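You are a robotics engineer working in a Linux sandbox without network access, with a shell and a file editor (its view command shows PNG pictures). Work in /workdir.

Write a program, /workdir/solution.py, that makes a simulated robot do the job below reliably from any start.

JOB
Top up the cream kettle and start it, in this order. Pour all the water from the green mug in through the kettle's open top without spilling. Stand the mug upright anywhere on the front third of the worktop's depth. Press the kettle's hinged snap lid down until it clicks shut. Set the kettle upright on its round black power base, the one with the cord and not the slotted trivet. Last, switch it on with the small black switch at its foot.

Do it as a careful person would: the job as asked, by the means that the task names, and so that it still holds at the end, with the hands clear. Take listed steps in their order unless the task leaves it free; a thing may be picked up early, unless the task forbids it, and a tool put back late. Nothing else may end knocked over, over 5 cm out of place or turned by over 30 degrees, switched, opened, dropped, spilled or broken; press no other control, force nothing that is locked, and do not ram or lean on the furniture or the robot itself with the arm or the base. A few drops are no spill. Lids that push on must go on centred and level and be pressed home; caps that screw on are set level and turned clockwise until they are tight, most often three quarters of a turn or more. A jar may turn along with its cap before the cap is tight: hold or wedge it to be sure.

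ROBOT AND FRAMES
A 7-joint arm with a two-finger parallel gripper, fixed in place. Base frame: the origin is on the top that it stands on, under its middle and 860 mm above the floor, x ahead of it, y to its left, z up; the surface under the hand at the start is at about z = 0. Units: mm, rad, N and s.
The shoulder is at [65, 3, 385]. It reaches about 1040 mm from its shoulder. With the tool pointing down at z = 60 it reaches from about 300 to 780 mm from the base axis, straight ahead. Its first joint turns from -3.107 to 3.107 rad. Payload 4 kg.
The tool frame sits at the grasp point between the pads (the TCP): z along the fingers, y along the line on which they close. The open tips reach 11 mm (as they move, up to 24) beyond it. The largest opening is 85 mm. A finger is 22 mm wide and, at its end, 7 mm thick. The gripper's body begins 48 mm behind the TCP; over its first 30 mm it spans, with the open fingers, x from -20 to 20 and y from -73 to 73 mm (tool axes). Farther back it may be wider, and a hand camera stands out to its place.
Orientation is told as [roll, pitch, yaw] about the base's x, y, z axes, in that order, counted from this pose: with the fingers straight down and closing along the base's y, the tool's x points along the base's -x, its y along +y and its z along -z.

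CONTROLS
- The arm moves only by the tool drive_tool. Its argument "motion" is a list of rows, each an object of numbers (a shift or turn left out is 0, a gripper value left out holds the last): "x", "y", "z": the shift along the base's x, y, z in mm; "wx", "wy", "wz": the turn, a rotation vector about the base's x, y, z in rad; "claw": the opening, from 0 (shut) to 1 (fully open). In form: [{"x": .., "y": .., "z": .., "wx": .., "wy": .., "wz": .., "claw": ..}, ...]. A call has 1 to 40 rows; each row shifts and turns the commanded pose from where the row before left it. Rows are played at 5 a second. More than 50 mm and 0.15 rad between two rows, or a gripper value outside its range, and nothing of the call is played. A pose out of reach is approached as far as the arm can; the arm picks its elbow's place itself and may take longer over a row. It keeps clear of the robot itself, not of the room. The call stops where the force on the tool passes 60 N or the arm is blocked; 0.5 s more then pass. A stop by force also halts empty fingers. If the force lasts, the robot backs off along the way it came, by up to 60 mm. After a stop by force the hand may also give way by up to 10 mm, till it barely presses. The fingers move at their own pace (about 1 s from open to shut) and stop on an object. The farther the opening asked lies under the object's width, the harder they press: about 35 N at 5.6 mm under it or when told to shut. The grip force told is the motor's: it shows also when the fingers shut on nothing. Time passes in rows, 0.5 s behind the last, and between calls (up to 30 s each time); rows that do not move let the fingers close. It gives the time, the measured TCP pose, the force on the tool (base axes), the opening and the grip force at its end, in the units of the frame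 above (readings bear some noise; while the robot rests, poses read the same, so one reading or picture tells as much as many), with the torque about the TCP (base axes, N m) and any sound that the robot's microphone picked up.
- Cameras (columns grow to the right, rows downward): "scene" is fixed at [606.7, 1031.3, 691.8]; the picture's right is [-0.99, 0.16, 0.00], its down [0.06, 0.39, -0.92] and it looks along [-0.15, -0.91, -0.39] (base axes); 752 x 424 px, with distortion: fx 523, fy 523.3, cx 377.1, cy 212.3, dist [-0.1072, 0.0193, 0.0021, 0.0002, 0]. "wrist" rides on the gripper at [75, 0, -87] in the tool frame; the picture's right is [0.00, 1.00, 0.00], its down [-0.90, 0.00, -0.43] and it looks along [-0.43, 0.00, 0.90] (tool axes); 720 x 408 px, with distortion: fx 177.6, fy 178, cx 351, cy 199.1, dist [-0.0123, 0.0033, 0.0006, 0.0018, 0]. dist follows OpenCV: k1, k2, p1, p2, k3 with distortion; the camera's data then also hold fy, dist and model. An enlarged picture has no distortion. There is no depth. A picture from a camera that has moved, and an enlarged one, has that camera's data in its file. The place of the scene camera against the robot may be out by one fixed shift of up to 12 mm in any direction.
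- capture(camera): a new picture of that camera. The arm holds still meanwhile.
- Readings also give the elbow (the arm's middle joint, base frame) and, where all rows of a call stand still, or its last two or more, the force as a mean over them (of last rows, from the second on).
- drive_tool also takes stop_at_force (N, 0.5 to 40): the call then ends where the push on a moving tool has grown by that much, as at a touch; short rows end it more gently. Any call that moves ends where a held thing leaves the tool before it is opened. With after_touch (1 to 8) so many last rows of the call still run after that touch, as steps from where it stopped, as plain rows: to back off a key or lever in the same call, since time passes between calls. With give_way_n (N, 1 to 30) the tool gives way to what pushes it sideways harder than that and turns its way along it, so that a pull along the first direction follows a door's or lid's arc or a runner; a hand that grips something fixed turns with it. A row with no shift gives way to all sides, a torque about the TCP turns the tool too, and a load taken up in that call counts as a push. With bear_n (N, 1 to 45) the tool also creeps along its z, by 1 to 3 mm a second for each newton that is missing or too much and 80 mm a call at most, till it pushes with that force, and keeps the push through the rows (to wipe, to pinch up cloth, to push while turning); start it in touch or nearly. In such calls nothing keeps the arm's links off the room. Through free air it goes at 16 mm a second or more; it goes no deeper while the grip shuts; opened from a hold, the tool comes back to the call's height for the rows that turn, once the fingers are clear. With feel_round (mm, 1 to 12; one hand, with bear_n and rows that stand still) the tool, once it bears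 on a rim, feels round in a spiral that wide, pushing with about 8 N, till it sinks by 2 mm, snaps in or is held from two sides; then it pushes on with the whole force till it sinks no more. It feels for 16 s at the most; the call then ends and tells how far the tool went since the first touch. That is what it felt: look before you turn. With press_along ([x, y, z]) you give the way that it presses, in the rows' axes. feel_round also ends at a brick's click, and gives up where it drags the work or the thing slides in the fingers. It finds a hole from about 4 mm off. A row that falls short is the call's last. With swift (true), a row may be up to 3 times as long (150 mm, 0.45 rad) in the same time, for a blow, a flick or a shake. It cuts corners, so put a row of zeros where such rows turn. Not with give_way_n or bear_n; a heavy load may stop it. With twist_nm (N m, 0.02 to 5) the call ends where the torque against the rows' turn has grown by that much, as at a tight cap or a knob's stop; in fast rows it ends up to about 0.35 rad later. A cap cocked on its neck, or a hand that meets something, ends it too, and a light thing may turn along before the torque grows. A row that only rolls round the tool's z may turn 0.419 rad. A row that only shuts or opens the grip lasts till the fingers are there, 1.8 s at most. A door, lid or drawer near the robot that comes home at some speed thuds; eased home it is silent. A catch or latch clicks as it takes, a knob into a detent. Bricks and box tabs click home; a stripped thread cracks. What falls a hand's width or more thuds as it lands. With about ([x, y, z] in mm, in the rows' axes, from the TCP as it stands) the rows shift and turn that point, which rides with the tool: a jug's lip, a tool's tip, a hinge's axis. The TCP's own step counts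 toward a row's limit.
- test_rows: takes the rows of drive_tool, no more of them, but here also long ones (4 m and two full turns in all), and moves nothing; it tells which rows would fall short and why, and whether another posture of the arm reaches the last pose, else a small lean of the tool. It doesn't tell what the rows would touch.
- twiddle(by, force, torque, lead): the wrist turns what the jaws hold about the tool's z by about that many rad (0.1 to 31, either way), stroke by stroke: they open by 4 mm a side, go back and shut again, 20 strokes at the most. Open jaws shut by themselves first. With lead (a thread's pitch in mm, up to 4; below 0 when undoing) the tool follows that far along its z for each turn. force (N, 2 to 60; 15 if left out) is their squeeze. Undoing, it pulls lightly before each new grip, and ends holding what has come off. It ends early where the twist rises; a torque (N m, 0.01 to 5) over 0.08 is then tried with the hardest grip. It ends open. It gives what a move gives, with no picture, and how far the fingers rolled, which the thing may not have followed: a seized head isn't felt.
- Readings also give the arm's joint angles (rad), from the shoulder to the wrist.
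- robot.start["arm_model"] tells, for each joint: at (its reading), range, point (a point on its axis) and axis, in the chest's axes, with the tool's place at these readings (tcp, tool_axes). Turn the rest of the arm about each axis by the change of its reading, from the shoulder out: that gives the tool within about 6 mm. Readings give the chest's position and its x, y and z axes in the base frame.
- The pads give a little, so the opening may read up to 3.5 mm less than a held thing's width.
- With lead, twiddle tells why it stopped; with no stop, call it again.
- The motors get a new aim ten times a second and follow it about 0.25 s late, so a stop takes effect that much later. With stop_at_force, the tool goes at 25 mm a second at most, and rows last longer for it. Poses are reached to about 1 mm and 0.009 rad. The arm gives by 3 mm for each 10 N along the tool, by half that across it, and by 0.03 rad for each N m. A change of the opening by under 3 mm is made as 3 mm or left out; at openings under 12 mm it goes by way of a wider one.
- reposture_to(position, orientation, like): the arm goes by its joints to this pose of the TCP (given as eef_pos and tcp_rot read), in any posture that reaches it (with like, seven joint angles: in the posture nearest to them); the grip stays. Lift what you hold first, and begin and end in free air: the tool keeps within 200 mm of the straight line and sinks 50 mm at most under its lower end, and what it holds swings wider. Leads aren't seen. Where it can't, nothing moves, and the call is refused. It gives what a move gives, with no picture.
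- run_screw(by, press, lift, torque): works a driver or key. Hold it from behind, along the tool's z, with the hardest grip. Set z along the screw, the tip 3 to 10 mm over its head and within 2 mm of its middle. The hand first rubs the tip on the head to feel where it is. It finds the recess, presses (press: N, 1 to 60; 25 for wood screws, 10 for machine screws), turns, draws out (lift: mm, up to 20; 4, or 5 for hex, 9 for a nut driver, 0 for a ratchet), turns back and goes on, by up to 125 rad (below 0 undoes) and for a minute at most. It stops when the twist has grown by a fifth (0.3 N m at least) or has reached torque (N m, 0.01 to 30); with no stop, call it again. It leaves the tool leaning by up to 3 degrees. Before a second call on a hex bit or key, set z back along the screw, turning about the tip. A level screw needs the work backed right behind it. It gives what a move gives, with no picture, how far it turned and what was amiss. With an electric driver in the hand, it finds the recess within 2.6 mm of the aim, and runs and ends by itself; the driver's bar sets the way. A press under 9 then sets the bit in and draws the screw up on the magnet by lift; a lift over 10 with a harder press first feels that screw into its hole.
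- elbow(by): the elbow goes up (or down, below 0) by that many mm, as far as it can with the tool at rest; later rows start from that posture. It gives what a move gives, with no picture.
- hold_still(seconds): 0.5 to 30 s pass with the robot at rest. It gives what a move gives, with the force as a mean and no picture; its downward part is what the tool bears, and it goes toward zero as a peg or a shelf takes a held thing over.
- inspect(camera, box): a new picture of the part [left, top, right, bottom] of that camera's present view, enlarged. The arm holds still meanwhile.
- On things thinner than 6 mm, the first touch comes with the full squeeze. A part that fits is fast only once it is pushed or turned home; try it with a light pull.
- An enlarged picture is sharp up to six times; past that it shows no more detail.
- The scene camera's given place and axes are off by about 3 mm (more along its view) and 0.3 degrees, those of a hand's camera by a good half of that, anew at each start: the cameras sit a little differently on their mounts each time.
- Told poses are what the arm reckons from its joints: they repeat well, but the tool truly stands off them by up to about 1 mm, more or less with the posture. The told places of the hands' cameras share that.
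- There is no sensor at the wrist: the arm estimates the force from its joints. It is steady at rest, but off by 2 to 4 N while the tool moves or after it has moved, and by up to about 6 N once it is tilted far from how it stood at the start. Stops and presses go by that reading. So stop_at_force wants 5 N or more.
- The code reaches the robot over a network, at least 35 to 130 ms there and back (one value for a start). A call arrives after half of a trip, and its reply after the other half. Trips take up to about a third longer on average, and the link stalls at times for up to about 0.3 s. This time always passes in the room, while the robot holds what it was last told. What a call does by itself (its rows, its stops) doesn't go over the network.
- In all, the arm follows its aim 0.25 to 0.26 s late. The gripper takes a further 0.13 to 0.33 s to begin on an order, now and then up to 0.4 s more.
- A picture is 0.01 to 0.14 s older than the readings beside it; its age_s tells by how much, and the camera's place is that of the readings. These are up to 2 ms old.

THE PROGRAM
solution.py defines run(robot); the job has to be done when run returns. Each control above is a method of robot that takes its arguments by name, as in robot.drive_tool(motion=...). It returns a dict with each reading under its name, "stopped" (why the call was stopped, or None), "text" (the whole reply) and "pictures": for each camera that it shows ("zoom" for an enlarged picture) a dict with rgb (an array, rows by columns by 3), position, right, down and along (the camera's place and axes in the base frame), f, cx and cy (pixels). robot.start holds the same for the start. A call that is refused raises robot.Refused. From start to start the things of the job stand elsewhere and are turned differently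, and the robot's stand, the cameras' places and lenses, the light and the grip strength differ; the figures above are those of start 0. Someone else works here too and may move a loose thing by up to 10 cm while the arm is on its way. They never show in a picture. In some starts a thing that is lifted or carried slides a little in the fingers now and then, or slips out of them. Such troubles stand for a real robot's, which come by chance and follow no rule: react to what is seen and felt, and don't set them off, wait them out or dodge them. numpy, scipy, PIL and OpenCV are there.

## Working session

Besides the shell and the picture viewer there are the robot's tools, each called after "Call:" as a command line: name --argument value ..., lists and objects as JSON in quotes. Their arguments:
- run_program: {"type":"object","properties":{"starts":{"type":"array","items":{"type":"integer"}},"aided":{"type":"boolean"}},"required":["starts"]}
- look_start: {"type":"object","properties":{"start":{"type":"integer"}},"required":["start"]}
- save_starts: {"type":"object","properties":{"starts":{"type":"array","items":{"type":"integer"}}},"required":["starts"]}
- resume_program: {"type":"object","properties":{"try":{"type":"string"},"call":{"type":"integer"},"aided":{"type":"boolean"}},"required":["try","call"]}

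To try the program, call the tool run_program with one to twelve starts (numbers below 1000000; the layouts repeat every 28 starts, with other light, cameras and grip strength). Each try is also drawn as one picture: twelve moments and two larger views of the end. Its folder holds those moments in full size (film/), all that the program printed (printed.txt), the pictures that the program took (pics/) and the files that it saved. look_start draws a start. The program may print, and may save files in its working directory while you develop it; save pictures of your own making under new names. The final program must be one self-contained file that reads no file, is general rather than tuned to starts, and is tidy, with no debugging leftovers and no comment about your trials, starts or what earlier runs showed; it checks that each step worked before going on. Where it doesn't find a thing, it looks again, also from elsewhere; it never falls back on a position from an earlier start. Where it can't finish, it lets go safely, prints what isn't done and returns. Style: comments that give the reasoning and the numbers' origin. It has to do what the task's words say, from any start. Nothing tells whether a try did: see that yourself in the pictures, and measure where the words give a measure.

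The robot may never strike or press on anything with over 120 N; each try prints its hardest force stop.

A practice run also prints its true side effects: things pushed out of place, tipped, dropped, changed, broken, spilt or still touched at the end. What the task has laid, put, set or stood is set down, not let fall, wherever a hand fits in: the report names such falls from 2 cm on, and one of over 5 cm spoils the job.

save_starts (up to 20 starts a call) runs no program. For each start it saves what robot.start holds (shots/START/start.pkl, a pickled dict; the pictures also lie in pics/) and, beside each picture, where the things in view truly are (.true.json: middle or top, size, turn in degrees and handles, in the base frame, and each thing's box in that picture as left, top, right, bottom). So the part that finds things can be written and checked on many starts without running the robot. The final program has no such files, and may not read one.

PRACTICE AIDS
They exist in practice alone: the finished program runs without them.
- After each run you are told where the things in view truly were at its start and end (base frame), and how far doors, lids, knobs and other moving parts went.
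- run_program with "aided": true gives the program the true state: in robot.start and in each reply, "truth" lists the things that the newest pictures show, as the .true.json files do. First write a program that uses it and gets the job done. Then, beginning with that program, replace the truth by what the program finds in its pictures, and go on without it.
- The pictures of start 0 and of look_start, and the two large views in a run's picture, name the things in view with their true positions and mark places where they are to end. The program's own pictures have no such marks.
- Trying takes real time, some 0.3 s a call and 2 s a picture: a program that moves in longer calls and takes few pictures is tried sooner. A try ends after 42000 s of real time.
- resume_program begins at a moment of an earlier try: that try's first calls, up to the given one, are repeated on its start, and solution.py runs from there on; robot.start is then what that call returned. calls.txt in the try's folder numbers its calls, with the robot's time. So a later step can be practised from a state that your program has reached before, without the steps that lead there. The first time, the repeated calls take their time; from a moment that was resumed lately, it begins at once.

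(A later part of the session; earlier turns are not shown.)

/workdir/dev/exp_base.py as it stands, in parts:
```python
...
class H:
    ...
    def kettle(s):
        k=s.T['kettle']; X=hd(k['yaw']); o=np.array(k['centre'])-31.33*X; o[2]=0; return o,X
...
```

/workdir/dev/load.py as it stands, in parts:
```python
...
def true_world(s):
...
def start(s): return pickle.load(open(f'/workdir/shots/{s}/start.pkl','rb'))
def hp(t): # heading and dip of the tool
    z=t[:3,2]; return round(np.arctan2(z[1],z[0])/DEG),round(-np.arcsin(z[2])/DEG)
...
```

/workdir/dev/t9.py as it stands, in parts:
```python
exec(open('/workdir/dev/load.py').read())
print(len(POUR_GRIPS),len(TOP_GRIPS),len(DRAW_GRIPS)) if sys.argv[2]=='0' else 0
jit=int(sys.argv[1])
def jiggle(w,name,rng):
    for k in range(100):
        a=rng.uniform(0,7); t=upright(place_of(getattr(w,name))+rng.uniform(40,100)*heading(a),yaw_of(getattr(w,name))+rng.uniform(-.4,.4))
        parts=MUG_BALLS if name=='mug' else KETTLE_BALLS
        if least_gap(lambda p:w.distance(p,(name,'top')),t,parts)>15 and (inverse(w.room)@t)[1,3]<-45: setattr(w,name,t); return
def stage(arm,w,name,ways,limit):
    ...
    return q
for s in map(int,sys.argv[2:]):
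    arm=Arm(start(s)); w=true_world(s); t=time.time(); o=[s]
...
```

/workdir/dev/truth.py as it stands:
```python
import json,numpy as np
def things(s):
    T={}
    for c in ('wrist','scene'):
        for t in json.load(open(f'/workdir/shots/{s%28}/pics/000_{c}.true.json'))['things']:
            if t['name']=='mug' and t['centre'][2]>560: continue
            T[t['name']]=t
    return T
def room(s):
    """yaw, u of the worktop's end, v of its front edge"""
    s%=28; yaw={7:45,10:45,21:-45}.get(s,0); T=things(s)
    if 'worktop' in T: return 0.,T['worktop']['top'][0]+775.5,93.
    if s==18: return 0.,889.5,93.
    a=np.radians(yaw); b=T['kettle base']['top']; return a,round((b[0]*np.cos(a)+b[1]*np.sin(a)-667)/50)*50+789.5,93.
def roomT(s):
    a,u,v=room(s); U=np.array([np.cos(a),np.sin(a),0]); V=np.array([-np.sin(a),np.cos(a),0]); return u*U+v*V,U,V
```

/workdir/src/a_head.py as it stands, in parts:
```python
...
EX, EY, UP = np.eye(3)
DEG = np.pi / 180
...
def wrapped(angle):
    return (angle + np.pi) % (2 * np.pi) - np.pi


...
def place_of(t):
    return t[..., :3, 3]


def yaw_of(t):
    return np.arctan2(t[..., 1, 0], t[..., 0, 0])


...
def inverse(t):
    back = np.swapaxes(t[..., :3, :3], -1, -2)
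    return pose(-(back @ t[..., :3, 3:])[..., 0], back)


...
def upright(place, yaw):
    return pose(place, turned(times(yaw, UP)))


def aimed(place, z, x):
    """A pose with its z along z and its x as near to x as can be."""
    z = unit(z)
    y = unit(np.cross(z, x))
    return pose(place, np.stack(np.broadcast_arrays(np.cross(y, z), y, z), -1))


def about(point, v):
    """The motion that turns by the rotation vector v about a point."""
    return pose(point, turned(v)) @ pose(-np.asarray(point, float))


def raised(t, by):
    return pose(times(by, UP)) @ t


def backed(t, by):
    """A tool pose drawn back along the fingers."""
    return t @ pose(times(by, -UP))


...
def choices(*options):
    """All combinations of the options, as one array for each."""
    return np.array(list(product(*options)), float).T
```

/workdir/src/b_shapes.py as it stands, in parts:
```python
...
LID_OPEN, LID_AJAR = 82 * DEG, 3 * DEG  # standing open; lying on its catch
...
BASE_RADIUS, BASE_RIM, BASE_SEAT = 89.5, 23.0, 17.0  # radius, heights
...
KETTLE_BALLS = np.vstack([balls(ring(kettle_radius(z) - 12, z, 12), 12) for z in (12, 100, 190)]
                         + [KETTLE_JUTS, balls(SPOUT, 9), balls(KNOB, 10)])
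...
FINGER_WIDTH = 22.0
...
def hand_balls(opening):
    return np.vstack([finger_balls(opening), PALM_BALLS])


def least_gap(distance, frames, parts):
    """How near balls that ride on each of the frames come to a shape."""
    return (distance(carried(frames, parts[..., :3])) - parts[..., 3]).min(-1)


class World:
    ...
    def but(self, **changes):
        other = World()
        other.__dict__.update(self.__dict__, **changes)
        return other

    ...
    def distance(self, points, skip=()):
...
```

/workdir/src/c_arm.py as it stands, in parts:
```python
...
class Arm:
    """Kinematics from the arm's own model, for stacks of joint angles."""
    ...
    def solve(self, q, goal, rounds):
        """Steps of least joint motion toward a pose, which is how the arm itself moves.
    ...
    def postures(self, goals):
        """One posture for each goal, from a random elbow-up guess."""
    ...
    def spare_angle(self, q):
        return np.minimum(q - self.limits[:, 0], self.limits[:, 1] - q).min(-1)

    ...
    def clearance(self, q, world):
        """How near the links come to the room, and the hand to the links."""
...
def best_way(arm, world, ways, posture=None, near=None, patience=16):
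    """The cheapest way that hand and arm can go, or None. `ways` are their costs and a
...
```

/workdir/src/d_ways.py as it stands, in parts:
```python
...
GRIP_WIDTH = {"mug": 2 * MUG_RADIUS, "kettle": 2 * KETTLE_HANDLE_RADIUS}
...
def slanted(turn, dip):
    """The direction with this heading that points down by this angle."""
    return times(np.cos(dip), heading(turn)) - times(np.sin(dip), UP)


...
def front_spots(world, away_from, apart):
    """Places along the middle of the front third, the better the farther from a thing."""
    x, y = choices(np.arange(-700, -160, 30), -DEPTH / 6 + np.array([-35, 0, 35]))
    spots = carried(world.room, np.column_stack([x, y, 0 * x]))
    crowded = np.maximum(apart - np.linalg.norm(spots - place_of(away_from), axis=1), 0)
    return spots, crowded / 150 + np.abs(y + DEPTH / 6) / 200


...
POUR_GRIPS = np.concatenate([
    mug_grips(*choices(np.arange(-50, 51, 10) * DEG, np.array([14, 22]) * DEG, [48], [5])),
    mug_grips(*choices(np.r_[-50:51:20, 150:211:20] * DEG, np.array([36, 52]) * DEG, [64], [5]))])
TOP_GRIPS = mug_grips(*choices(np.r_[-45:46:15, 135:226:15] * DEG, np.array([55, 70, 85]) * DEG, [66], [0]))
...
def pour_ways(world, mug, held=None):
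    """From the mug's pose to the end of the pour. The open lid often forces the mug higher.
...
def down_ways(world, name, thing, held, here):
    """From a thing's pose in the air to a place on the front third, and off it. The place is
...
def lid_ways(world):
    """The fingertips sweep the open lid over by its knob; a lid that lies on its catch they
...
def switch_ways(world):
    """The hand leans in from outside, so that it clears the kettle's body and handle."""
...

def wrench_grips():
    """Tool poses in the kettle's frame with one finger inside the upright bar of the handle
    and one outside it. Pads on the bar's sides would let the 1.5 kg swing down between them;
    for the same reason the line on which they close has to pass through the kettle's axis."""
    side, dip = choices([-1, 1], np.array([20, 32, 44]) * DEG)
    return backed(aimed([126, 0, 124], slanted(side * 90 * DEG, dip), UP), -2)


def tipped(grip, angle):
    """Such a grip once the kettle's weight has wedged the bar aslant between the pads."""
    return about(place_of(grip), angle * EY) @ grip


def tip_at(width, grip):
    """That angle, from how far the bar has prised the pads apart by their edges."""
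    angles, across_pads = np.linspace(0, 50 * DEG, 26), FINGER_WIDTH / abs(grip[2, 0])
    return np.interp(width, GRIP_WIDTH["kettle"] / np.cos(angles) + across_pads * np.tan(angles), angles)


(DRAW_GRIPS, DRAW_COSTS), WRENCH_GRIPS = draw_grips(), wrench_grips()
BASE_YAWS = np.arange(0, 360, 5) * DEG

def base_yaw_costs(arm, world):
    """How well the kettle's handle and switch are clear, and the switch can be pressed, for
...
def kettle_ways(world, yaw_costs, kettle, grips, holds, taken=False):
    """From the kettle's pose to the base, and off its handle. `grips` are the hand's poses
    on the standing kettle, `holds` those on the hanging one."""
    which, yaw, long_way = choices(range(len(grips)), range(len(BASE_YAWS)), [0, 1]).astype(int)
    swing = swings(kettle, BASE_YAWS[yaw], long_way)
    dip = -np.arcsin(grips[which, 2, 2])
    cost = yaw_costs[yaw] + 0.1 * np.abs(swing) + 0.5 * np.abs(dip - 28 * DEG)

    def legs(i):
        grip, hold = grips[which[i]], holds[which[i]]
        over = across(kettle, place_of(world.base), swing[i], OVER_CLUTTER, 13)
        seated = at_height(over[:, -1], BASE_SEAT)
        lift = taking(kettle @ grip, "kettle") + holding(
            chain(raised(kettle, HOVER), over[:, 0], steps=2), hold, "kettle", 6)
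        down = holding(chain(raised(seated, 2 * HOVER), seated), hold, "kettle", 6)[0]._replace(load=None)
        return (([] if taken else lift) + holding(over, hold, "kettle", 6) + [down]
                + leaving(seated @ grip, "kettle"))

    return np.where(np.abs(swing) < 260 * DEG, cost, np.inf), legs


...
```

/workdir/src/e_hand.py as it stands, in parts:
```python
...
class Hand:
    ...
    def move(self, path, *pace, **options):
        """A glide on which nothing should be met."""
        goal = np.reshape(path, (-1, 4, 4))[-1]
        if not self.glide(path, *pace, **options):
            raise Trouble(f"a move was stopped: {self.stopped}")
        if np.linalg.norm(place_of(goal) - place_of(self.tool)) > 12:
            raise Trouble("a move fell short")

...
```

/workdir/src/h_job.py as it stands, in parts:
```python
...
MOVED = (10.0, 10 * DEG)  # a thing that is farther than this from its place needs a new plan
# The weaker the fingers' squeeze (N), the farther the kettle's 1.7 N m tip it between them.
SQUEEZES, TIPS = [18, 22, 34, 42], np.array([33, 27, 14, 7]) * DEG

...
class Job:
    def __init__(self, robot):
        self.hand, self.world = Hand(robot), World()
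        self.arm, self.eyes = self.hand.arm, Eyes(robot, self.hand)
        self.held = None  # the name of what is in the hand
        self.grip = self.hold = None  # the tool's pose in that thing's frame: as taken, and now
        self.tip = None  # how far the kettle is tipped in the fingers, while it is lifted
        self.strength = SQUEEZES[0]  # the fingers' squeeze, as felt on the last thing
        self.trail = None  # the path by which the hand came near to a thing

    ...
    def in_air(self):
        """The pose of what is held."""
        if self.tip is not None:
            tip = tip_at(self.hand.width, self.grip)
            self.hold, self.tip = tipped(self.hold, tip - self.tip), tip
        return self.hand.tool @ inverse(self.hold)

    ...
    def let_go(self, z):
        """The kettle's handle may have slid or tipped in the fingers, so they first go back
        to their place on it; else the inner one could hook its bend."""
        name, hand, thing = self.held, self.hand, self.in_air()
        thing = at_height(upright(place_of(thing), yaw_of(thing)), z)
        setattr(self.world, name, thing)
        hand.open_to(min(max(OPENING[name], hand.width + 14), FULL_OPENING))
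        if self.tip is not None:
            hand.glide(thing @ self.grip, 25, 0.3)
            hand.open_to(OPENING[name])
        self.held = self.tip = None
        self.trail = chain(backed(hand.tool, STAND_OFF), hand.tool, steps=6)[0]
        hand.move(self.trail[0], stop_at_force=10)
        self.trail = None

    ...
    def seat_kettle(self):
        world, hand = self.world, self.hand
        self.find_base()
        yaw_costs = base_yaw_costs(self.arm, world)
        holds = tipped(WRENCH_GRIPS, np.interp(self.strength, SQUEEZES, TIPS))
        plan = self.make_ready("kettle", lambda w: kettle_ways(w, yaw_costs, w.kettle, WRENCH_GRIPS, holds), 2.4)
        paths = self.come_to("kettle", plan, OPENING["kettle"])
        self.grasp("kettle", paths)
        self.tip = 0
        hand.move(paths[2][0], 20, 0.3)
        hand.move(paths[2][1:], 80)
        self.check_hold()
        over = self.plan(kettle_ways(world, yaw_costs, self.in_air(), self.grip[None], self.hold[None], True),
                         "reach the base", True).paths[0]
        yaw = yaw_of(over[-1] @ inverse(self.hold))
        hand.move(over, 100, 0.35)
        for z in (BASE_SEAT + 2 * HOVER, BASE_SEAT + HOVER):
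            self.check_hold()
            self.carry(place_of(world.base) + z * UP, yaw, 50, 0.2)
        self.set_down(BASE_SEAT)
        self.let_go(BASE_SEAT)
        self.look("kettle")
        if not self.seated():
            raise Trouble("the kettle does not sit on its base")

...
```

```bash
cd /workdir; tail -8 runs/018_start319/spy.txt | cut -c1-220; tail -4 runs/018_start319/calls.txt | cut -c1-300; ls runs/018_start319/film; python3 - <<'E'
import pickle,glob,numpy as np
exec(open('/workdir/dev/load.py').read())
r=pickle.load(open(sorted(glob.glob('/workdir/runs/018_start319/look*.pkl'))[-1],'rb')); k=[c for c in r['calls'] if c[1:2]==('kettle',)][0][-1]
print(inverse(k)@r['tool'], r['q'])
E
```

```text
  34 shift drive 58.4 [608 -73 185] F [-2 -1 -4] w 23.7 22   [(kettle, [[642, -14, 98], -120, 0])]
  35 let_go drive 60.4 [608 -73 185] F [-1  0  0] w 46.3 0   
  36 let_go drive 64.6 [612 -65 276] F [0 1 0] w 46.3 0   
  47 grasp drive 79.2 [540 -65 185] F [0 0 1] w 46.3 0   
  48 grasp drive 83.4 [595 -96 122] F [-1  2  0] w 46.3 0   
  49 seat_kett drive 84.8 [596 -96 123] F [0 4 0] w 24.7 21   [(kettle, [[641, -16, 98], -119, 0])]
  50 seat_kett drive 87.5 [594 -98 147] F [ -2  -1 -14] w 42.4 22   [(kettle, [[635, -16, 118], -118, 8])]
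  51 seat_kett drive 90.1 [597 -96 273] F [0 1 0] w 0.0 16 stopped in row 10: the held thing left the tool; the command  [(kettle, [[764, -164, 94], 7, 101])]
48 83.4 s drive_tool
49 84.8 s drive_tool
50 87.5 s drive_tool
51 90.1 s drive_tool
00_0s.png
01_9s.png
02_17s.png
03_27s.png
04_40s.png
05_46s.png
06_48s.png
07_58s.png
08_65s.png
09_76s.png
10_83s.png
11_90s.png
[[ -0.     1.     0.   125.48]
 [  0.69   0.     0.72 -63.79]
 [  0.72   0.    -0.69 184.73]
 [  0.     0.     0.     1.  ]] [-0.5   0.98 -0.96  2.36 -0.99 -1.33  0.63]
```

View /workdir/runs/018_start319/film.png

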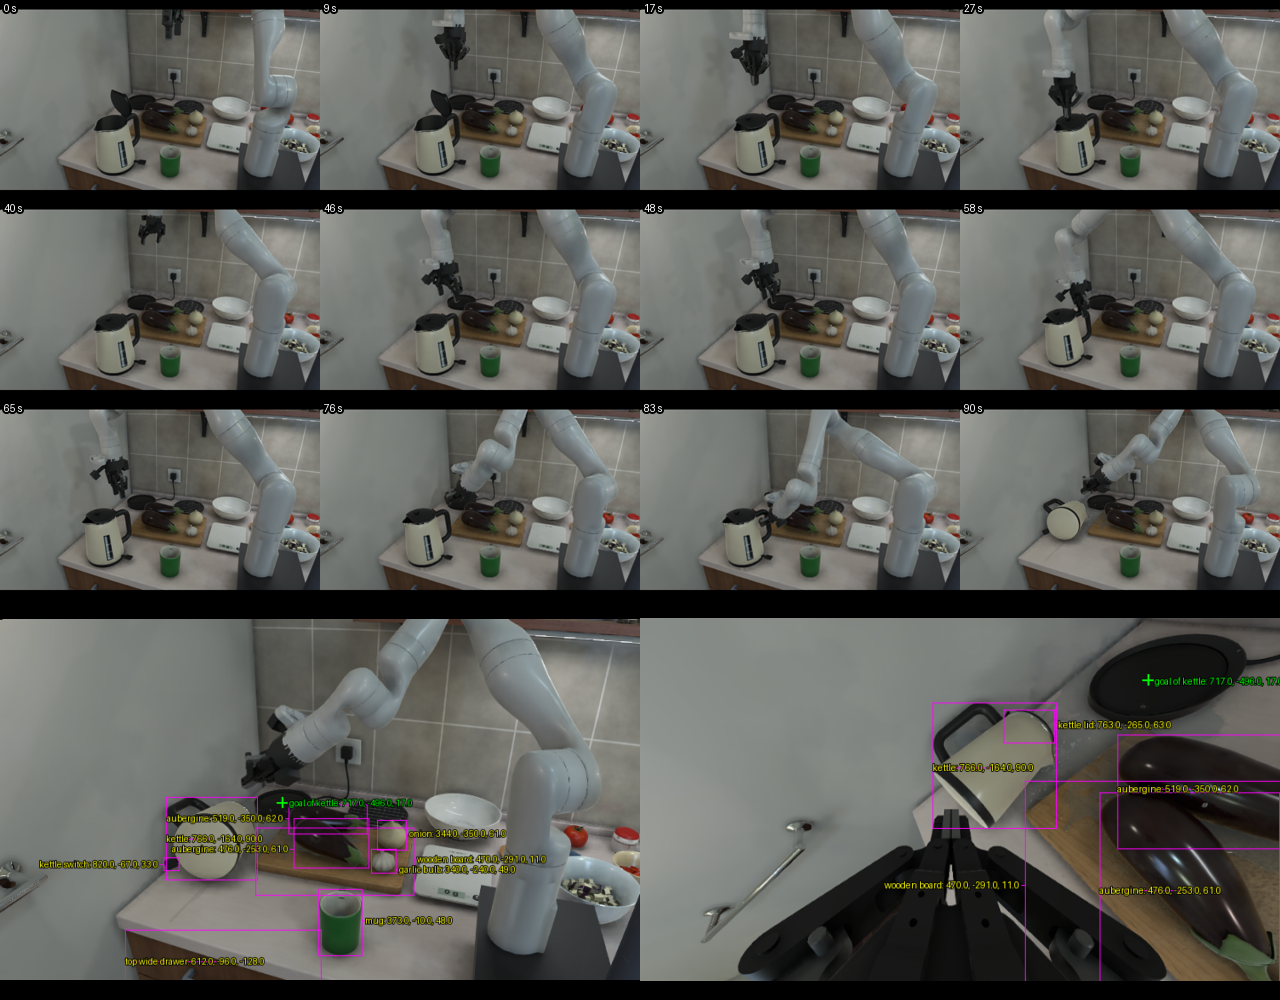

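```bash
cd /workdir; export OMP_NUM_THREADS=1 OPENBLAS_NUM_THREADS=1; python3 - <<'E'
s=open('/workdir/src/d_ways.py').read()
a=s.index("def wrench_grips"); b=s.index("(DRAW_GRIPS, DRAW_COSTS)")
s=s[:a]+'''def wrench_grips():
    """Tool poses in the kettle's frame with one finger inside the upright bar of the handle
    and one outside it. Pads on the bar's sides would let the 1.5 kg swing down between them;
    for the same reason the fingers lie square to the handle's plane. They dip but little,
    since a steep hand would bear the bar on its very tips."""
    side, dip = choices([-1, 1], np.array([12, 21, 30]) * DEG)
    return backed(aimed([126, 0, 124], slanted(side * 90 * DEG, dip), UP), -5)


def wedged(grips, angle):
    """Such grips, rolled so far that the pads' edges wedge the bar and bear the kettle level."""
    return grips @ upright((0, 0, 0), angle * np.sign(grips[..., 1, 2]))


def wedge_at(width):
    """That angle, from how far the bar has prised the pads apart."""
    angles = np.linspace(0, 50 * DEG, 26)
    return np.interp(width, GRIP_WIDTH["kettle"] / np.cos(angles) + FINGER_WIDTH * np.tan(angles), angles)


'''+s[b:]
s=s.replace("0.5 * np.abs(dip - 28 * DEG)","2 * np.maximum(dip - 21 * DEG, 0)")
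open('/workdir/src/d_ways.py','w').write(s)
s=open('/workdir/src/h_job.py').read()
s=s.replace('''        if self.tip is not None:
            tip = tip_at(self.hand.width, self.grip)
            self.hold, self.tip = tipped(self.hold, tip - self.tip), tip
''','''        if self.wedge is not None:
            # What the bar prises open beyond the hand's roll, the kettle tips forward by.
            wedge = wedge_at(self.hand.width)
            self.hold = about(place_of(self.hold), (wedge - self.wedge) * EY) @ self.hold
            self.wedge = wedge
''').replace("self.tip = None  # how far the kettle is tipped in the fingers, while it is lifted","self.wedge = None  # the angle of the kettle's handle between the pads, while it is lifted")
s=s.replace("self.tip is not None","self.wedge is not None").replace("self.held = self.tip = None","self.held = self.wedge = None")
s=s.replace('''        holds = tipped(WRENCH_GRIPS, np.interp(self.strength, SQUEEZES, TIPS))
''','''        wedge = np.interp(self.strength, SQUEEZES, WEDGES)
        holds = wedged(WRENCH_GRIPS, wedge)
''').replace('''        self.tip = 0
        hand.move(paths[2][0], 20, 0.3)
        hand.move(paths[2][1:], 80)
''','''        # The handle comes up first; then the roll lifts the far edge of the foot.
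        self.hold, self.wedge = wedged(self.grip, wedge), wedge
        hand.move(np.array([raised(hand.tool, 12), raised(world.kettle, 16) @ self.hold]), 20, 0.3)
        hand.move(paths[2], 80)
''').replace("SQUEEZES, TIPS = [18, 22, 34, 42], np.array([33, 27, 14, 7]) * DEG","SQUEEZES, WEDGES = [18, 22, 34, 42], np.array([34, 28, 15, 8]) * DEG").replace("the farther the kettle's 1.7 N m tip it between them","the more aslant the kettle's 1.7 N m wedge its handle")
s=s.replace("            self.held = None\n","            self.held = self.wedge = None\n")
open('/workdir/src/h_job.py','w').write(s)
s=open('/workdir/dev/t9.py').read()
a=s.index("for s in map(int")
s=s[:a]+'''WED=float(__import__('os').environ.get('WED',15))*DEG; holds=wedged(WRENCH_GRIPS,WED); ONLY=__import__('os').environ.get('ONLY','')
for s in map(int,sys.argv[2:]):
    arm=Arm(start(s)); w=true_world(s); t=time.time(); o=[s]
    if jit: rng=np.random.default_rng(s+100*jit); jiggle(w,'mug',rng); jiggle(w,'kettle',rng)
    if ONLY=='k':
        sp,c=front_spots(w,w.kettle,380); c=c+np.abs(np.linalg.norm(sp,axis=1)-320)/1000+10*(np.linalg.norm(sp,axis=1)<260); w.mug=upright(sp[np.argmin(c)],yaw_of(w.room)-1.5)
    else:
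      how,p=stage(arm,w,'mug',lambda w:pour_ways(w,w.mug),1.9); o+=['MUG',how]
      if p:
        g=inverse(w.mug)@p.paths[1][-1]; o+=['%.2f'%p.cost,hp(g),'x%d'%round((p.paths[-1][2]@inverse(g))[2,3]-223)]
        q=p.posture
        for T in np.concatenate(p.paths[:4]): q=arm.solve(q,T,4)[0]
        d=best_way(arm,w,down_ways(w,'mug',p.paths[3][-1]@inverse(g),g,False),posture=q); o+=['down',d and '%.2f'%d.cost]
        if d: w.mug=d.paths[-1][0]@inverse(g)
      else: o+=['NONE']
      o+=['%.0fs'%(time.time()-t)]; t=time.time()
      p=best_way(arm,w,lid_ways(w)); o+=['| lid',p and '%.2f'%p.cost]; w.lid=LID_AJAR
      p=best_way(arm,w,lid_ways(w)); o+=[p and '%.2f'%p.cost]
    w.lid=0
    if ONLY=='m': print(*o,flush=True); continue
    yc=base_yaw_costs(arm,w); o+=['| yaws',int(np.isfinite(yc).sum())]
    how,p=stage(arm,w,'kettle',lambda w:kettle_ways(w,yc,w.kettle,WRENCH_GRIPS,holds),2.4); o+=['KET',how]
    if p:
        g=inverse(w.kettle)@p.paths[1][-1]; w.kettle=p.paths[-1][0]@inverse(g); o+=['%.2f'%p.cost,hp(g),'yaw',round(wrapped(yaw_of(w.kettle)-yaw_of(w.room))/DEG)]
        p=best_way(arm,w,switch_ways(w)); o+=['| sw',p and '%.2f'%p.cost]
    else: o+=['NONE']
    print(*o,'%.0fs'%(time.time()-t),flush=True)
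'''
s=s.replace("print(len(POUR_GRIPS),len(TOP_GRIPS),len(DRAW_GRIPS)) if sys.argv[2]=='0' else 0\n","")
open('/workdir/dev/t9.py','w').write(s)
E
python3 -c "
exec(open('/workdir/dev/load.py').read())
print(wedged(WRENCH_GRIPS,.5)[[0,3],:3,:3])"; export ONLY=k WED=25; (timeout 560 python3 dev/t9.py 0 $(seq 0 2 27) > /tmp/a.txt &  timeout 560 python3 dev/t9.py 0 $(seq 1 2 27) > /tmp/b.txt; wait); cat /tmp/a.txt /tmp/b.txt | sort -n
```

```text
[[[ 0.48 -0.88  0.  ]
  [-0.18 -0.1  -0.98]
  [ 0.86  0.47 -0.21]]

 [[ 0.48  0.88  0.  ]
  [ 0.18 -0.1   0.98]
  [ 0.86 -0.47 -0.21]]]
0 | yaws 31 KET shift#0 9mm 5deg c0.0 1.14 (90, 30) yaw 160 | sw 0.33 1s
1 | yaws 34 KET shift#1 102mm 102deg c0.4 0.51 (90, 21) yaw -170 | sw 0.64 1s
2 | yaws 9 KET shift#0 8mm 29deg c0.1 1.92 (90, 30) yaw -160 | sw None 1s
3 | yaws 35 KET - 0.56 (90, 21) yaw 170 | sw 0.44 1s
4 | yaws 33 KET - 1.80 (90, 30) yaw -180 | sw 0.56 1s
5 | yaws 34 KET shift#2 45mm 127deg c0.4 0.90 (90, 21) yaw -165 | sw 0.64 2s
6 | yaws 21 KET - 0.46 (90, 21) yaw -180 | sw 0.49 1s
7 | yaws 33 KET shift#1 46mm 94deg c0.3 0.71 (90, 21) yaw -150 | sw 0.59 1s
8 | yaws 31 KET shift#0 178mm -2deg c0.0 1.17 (90, 30) yaw 160 | sw 0.33 2s
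9 | yaws 31 KET shift#4 45mm -70deg c0.2 0.55 (90, 21) yaw -165 | sw 0.64 2s
10 | yaws 33 KET - 0.95 (90, 21) yaw -150 | sw 0.59 1s
11 | yaws 33 KET shift#1 59mm -39deg c0.1 0.91 (90, 21) yaw 155 | sw 0.30 1s
12 | yaws 34 KET - 0.97 (90, 30) yaw 165 | sw 0.41 1s
13 | yaws 17 KET NOSHIFT NONE 3s
14 | yaws 33 KET - 0.80 (90, 30) yaw 165 | sw 0.41 1s
15 | yaws 31 KET - 1.68 (90, 30) yaw -180 | sw 0.56 1s
16 | yaws 34 KET - 1.54 (90, 30) yaw -160 | sw 0.64 1s
17 | yaws 31 KET - 0.75 (90, 21) yaw 175 | sw 0.55 1s
18 | yaws 31 KET - 0.81 (90, 21) yaw -140 | sw 0.30 1s
19 | yaws 31 KET - 2.03 (-90, 12) yaw 120 | sw 0.50 1s
20 | yaws 35 KET - 1.24 (90, 30) yaw -155 | sw 0.63 1s
21 | yaws 34 KET - 0.40 (90, 21) yaw -180 | sw 0.53 1s
22 | yaws 35 KET shift#0 91mm 106deg c0.4 0.49 (90, 21) yaw 155 | sw 0.30 1s
23 | yaws 33 KET shift#2 58mm -51deg c0.2 0.92 (90, 21) yaw -165 | sw 0.64 1s
24 | yaws 33 KET - 1.55 (90, 30) yaw -170 | sw 0.64 1s
25 | yaws 31 KET shift#2 13mm 120deg c0.4 1.03 (90, 21) yaw -165 | sw 0.64 1s
26 | yaws 31 KET shift#4 86mm -21deg c1.6 1.04 (90, 21) yaw -150 | sw 0.59 2s
27 | yaws 33 KET shift#2 40mm -52deg c0.2 0.83 (90, 21) yaw 155 | sw 0.30 1s
```

```bash
cd /workdir; export OMP_NUM_THREADS=1 OPENBLAS_NUM_THREADS=1; cat > dev/t11.py <<'E'
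exec(open('/workdir/dev/load.py').read())
for s in map(int,sys.argv[1:]):
    arm=Arm(start(s)); w=true_world(s); w.lid=0; w.mug=None
    yc=base_yaw_costs(arm,w)
    for yaw,c in zip(BASE_YAWS,yc):
        if not np.isfinite(c) or not 100*DEG<yaw<230*DEG: continue
        there = w.but(kettle=upright(place_of(w.base) + BASE_SEAT * UP, yaw), lid=0)
        p=best_way(arm,there,switch_ways(there))
        D=lambda p:there.distance(p,('kettle',))
        g=there.kettle@WRENCH_GRIPS[3:]; hd=there.kettle@wedged(WRENCH_GRIPS[3:],25*DEG)
        print(s,round(yaw/DEG),'%.1f'%c,p and '%.1f'%p.cost,least_gap(D,g,hand_balls(46)).round(),least_gap(D,hd,hand_balls(32)).round(),least_gap(D,raised(hd,133),hand_balls(32)).round(),least_gap(D,raised(there.kettle,133),KETTLE_BALLS).round(),
          [ (lambda q,ok:(arm.clearance(q[ok],there).max(initial=-99).round(),arm.spare_angle(q[ok]).max(initial=0).round(2)))(*arm.postures(np.tile(x,(60,1,1)))) for x in g[1:]].__repr__().replace('np.float64',''))
E
python3 dev/t11.py 2 13
```

```text
2 200 1.2 None [16. 15. 16.] [14. 15. 17.] [59. 54. 40.] 33.0 [((80.0), (0.94)), ((80.0), (0.98))]
2 205 0.5 0.8 [3. 3. 4.] [1. 2. 4.] [57. 42. 31.] 26.0 [((80.0), (0.93)), ((80.0), (0.97))]
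2 210 0.5 0.8 [-5. -5. -5.] [-10.  -9.  -7.] [50. 34. 27.] 17.0 [((80.0), (0.93)), ((80.0), (0.97))]
13 115 1.7 0.7 [ 2. 16. 20.] [ 6. 11. 16.] [76. 85. 99.] -15.0 [((-99.0), (0.0)), ((-99.0), (0.0))]
13 120 1.4 0.4 [-3. 11. 25.] [ 5. 12. 16.] [ 95. 104. 108.] -18.0 [((-99.0), (0.0)), ((-99.0), (0.0))]
13 125 1.3 0.5 [-5.  9. 23.] [ 1. 13. 17.] [108. 108. 108.] -18.0 [((-99.0), (0.0)), ((-99.0), (0.0))]
13 130 1.2 0.6 [-5.  9. 23.] [-1. 12. 18.] [108. 108. 108.] -13.0 [((-99.0), (0.0)), ((-99.0), (0.0))]
13 135 1.2 0.7 [-5.  9. 23.] [-1. 11. 22.] [108. 108. 108.] -8.0 [((-99.0), (0.0)), ((-99.0), (0.0))]
13 145 1.3 1.0 [-4.  9. 24.] [-1. 12. 26.] [108. 108. 108.] -15.0 [((-99.0), (0.0)), ((80.0), (0.04))]
13 155 1.3 1.0 [-1. 12. 26.] [-0. 15. 28.] [108.  98.  81.] -18.0 [((80.0), (0.64)), ((80.0), (0.72))]
13 160 1.3 0.9 [-0. 17. 30.] [ 1. 18. 31.] [101.  84.  67.] -13.0 [((80.0), (0.78)), ((80.0), (0.87))]
13 165 1.3 0.9 [ 4. 20. 35.] [ 3. 20. 35.] [86. 70. 53.] -8.0 [((80.0), (0.84)), ((80.0), (0.91))]
13 170 0.8 0.8 [ 9. 24. 41.] [ 9. 24. 40.] [72. 56. 41.] -12.0 [((80.0), (0.88)), ((80.0), (0.95))]
13 175 0.6 0.7 [15. 29. 40.] [17. 30. 44.] [59. 44. 31.] -15.0 [((80.0), (0.91)), ((80.0), (0.99))]
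13 180 0.6 0.6 [21. 31. 32.] [23. 35. 36.] [47. 33. 24.] -18.0 [((80.0), (0.93)), ((80.0), (0.99))]
13 185 0.7 0.7 [23. 23. 24.] [25. 28. 29.] [37. 26. 21.] -18.0 [((80.0), (0.96)), ((80.0), (1.02))]
13 190 0.4 0.6 [16. 16. 16.] [20. 21. 21.] [30. 22. 19.] -13.0 [((80.0), (0.98)), ((80.0), (1.05))]
13 195 0.4 0.6 [9. 9. 9.] [15. 15. 15.] [27. 21.  7.] -8.0 [((80.0), (0.99)), ((80.0), (1.06))]
13 200 0.4 0.5 [4. 4. 5.] [10. 10. 10.] [26. 19.  2.] -12.0 [((80.0), (0.99)), ((80.0), (1.06))]
13 205 0.8 0.3 [-1. -1. -1.] [4. 5. 5.] [26. 13.  2.] -15.0 [((80.0), (0.99)), ((80.0), (1.06))]
```

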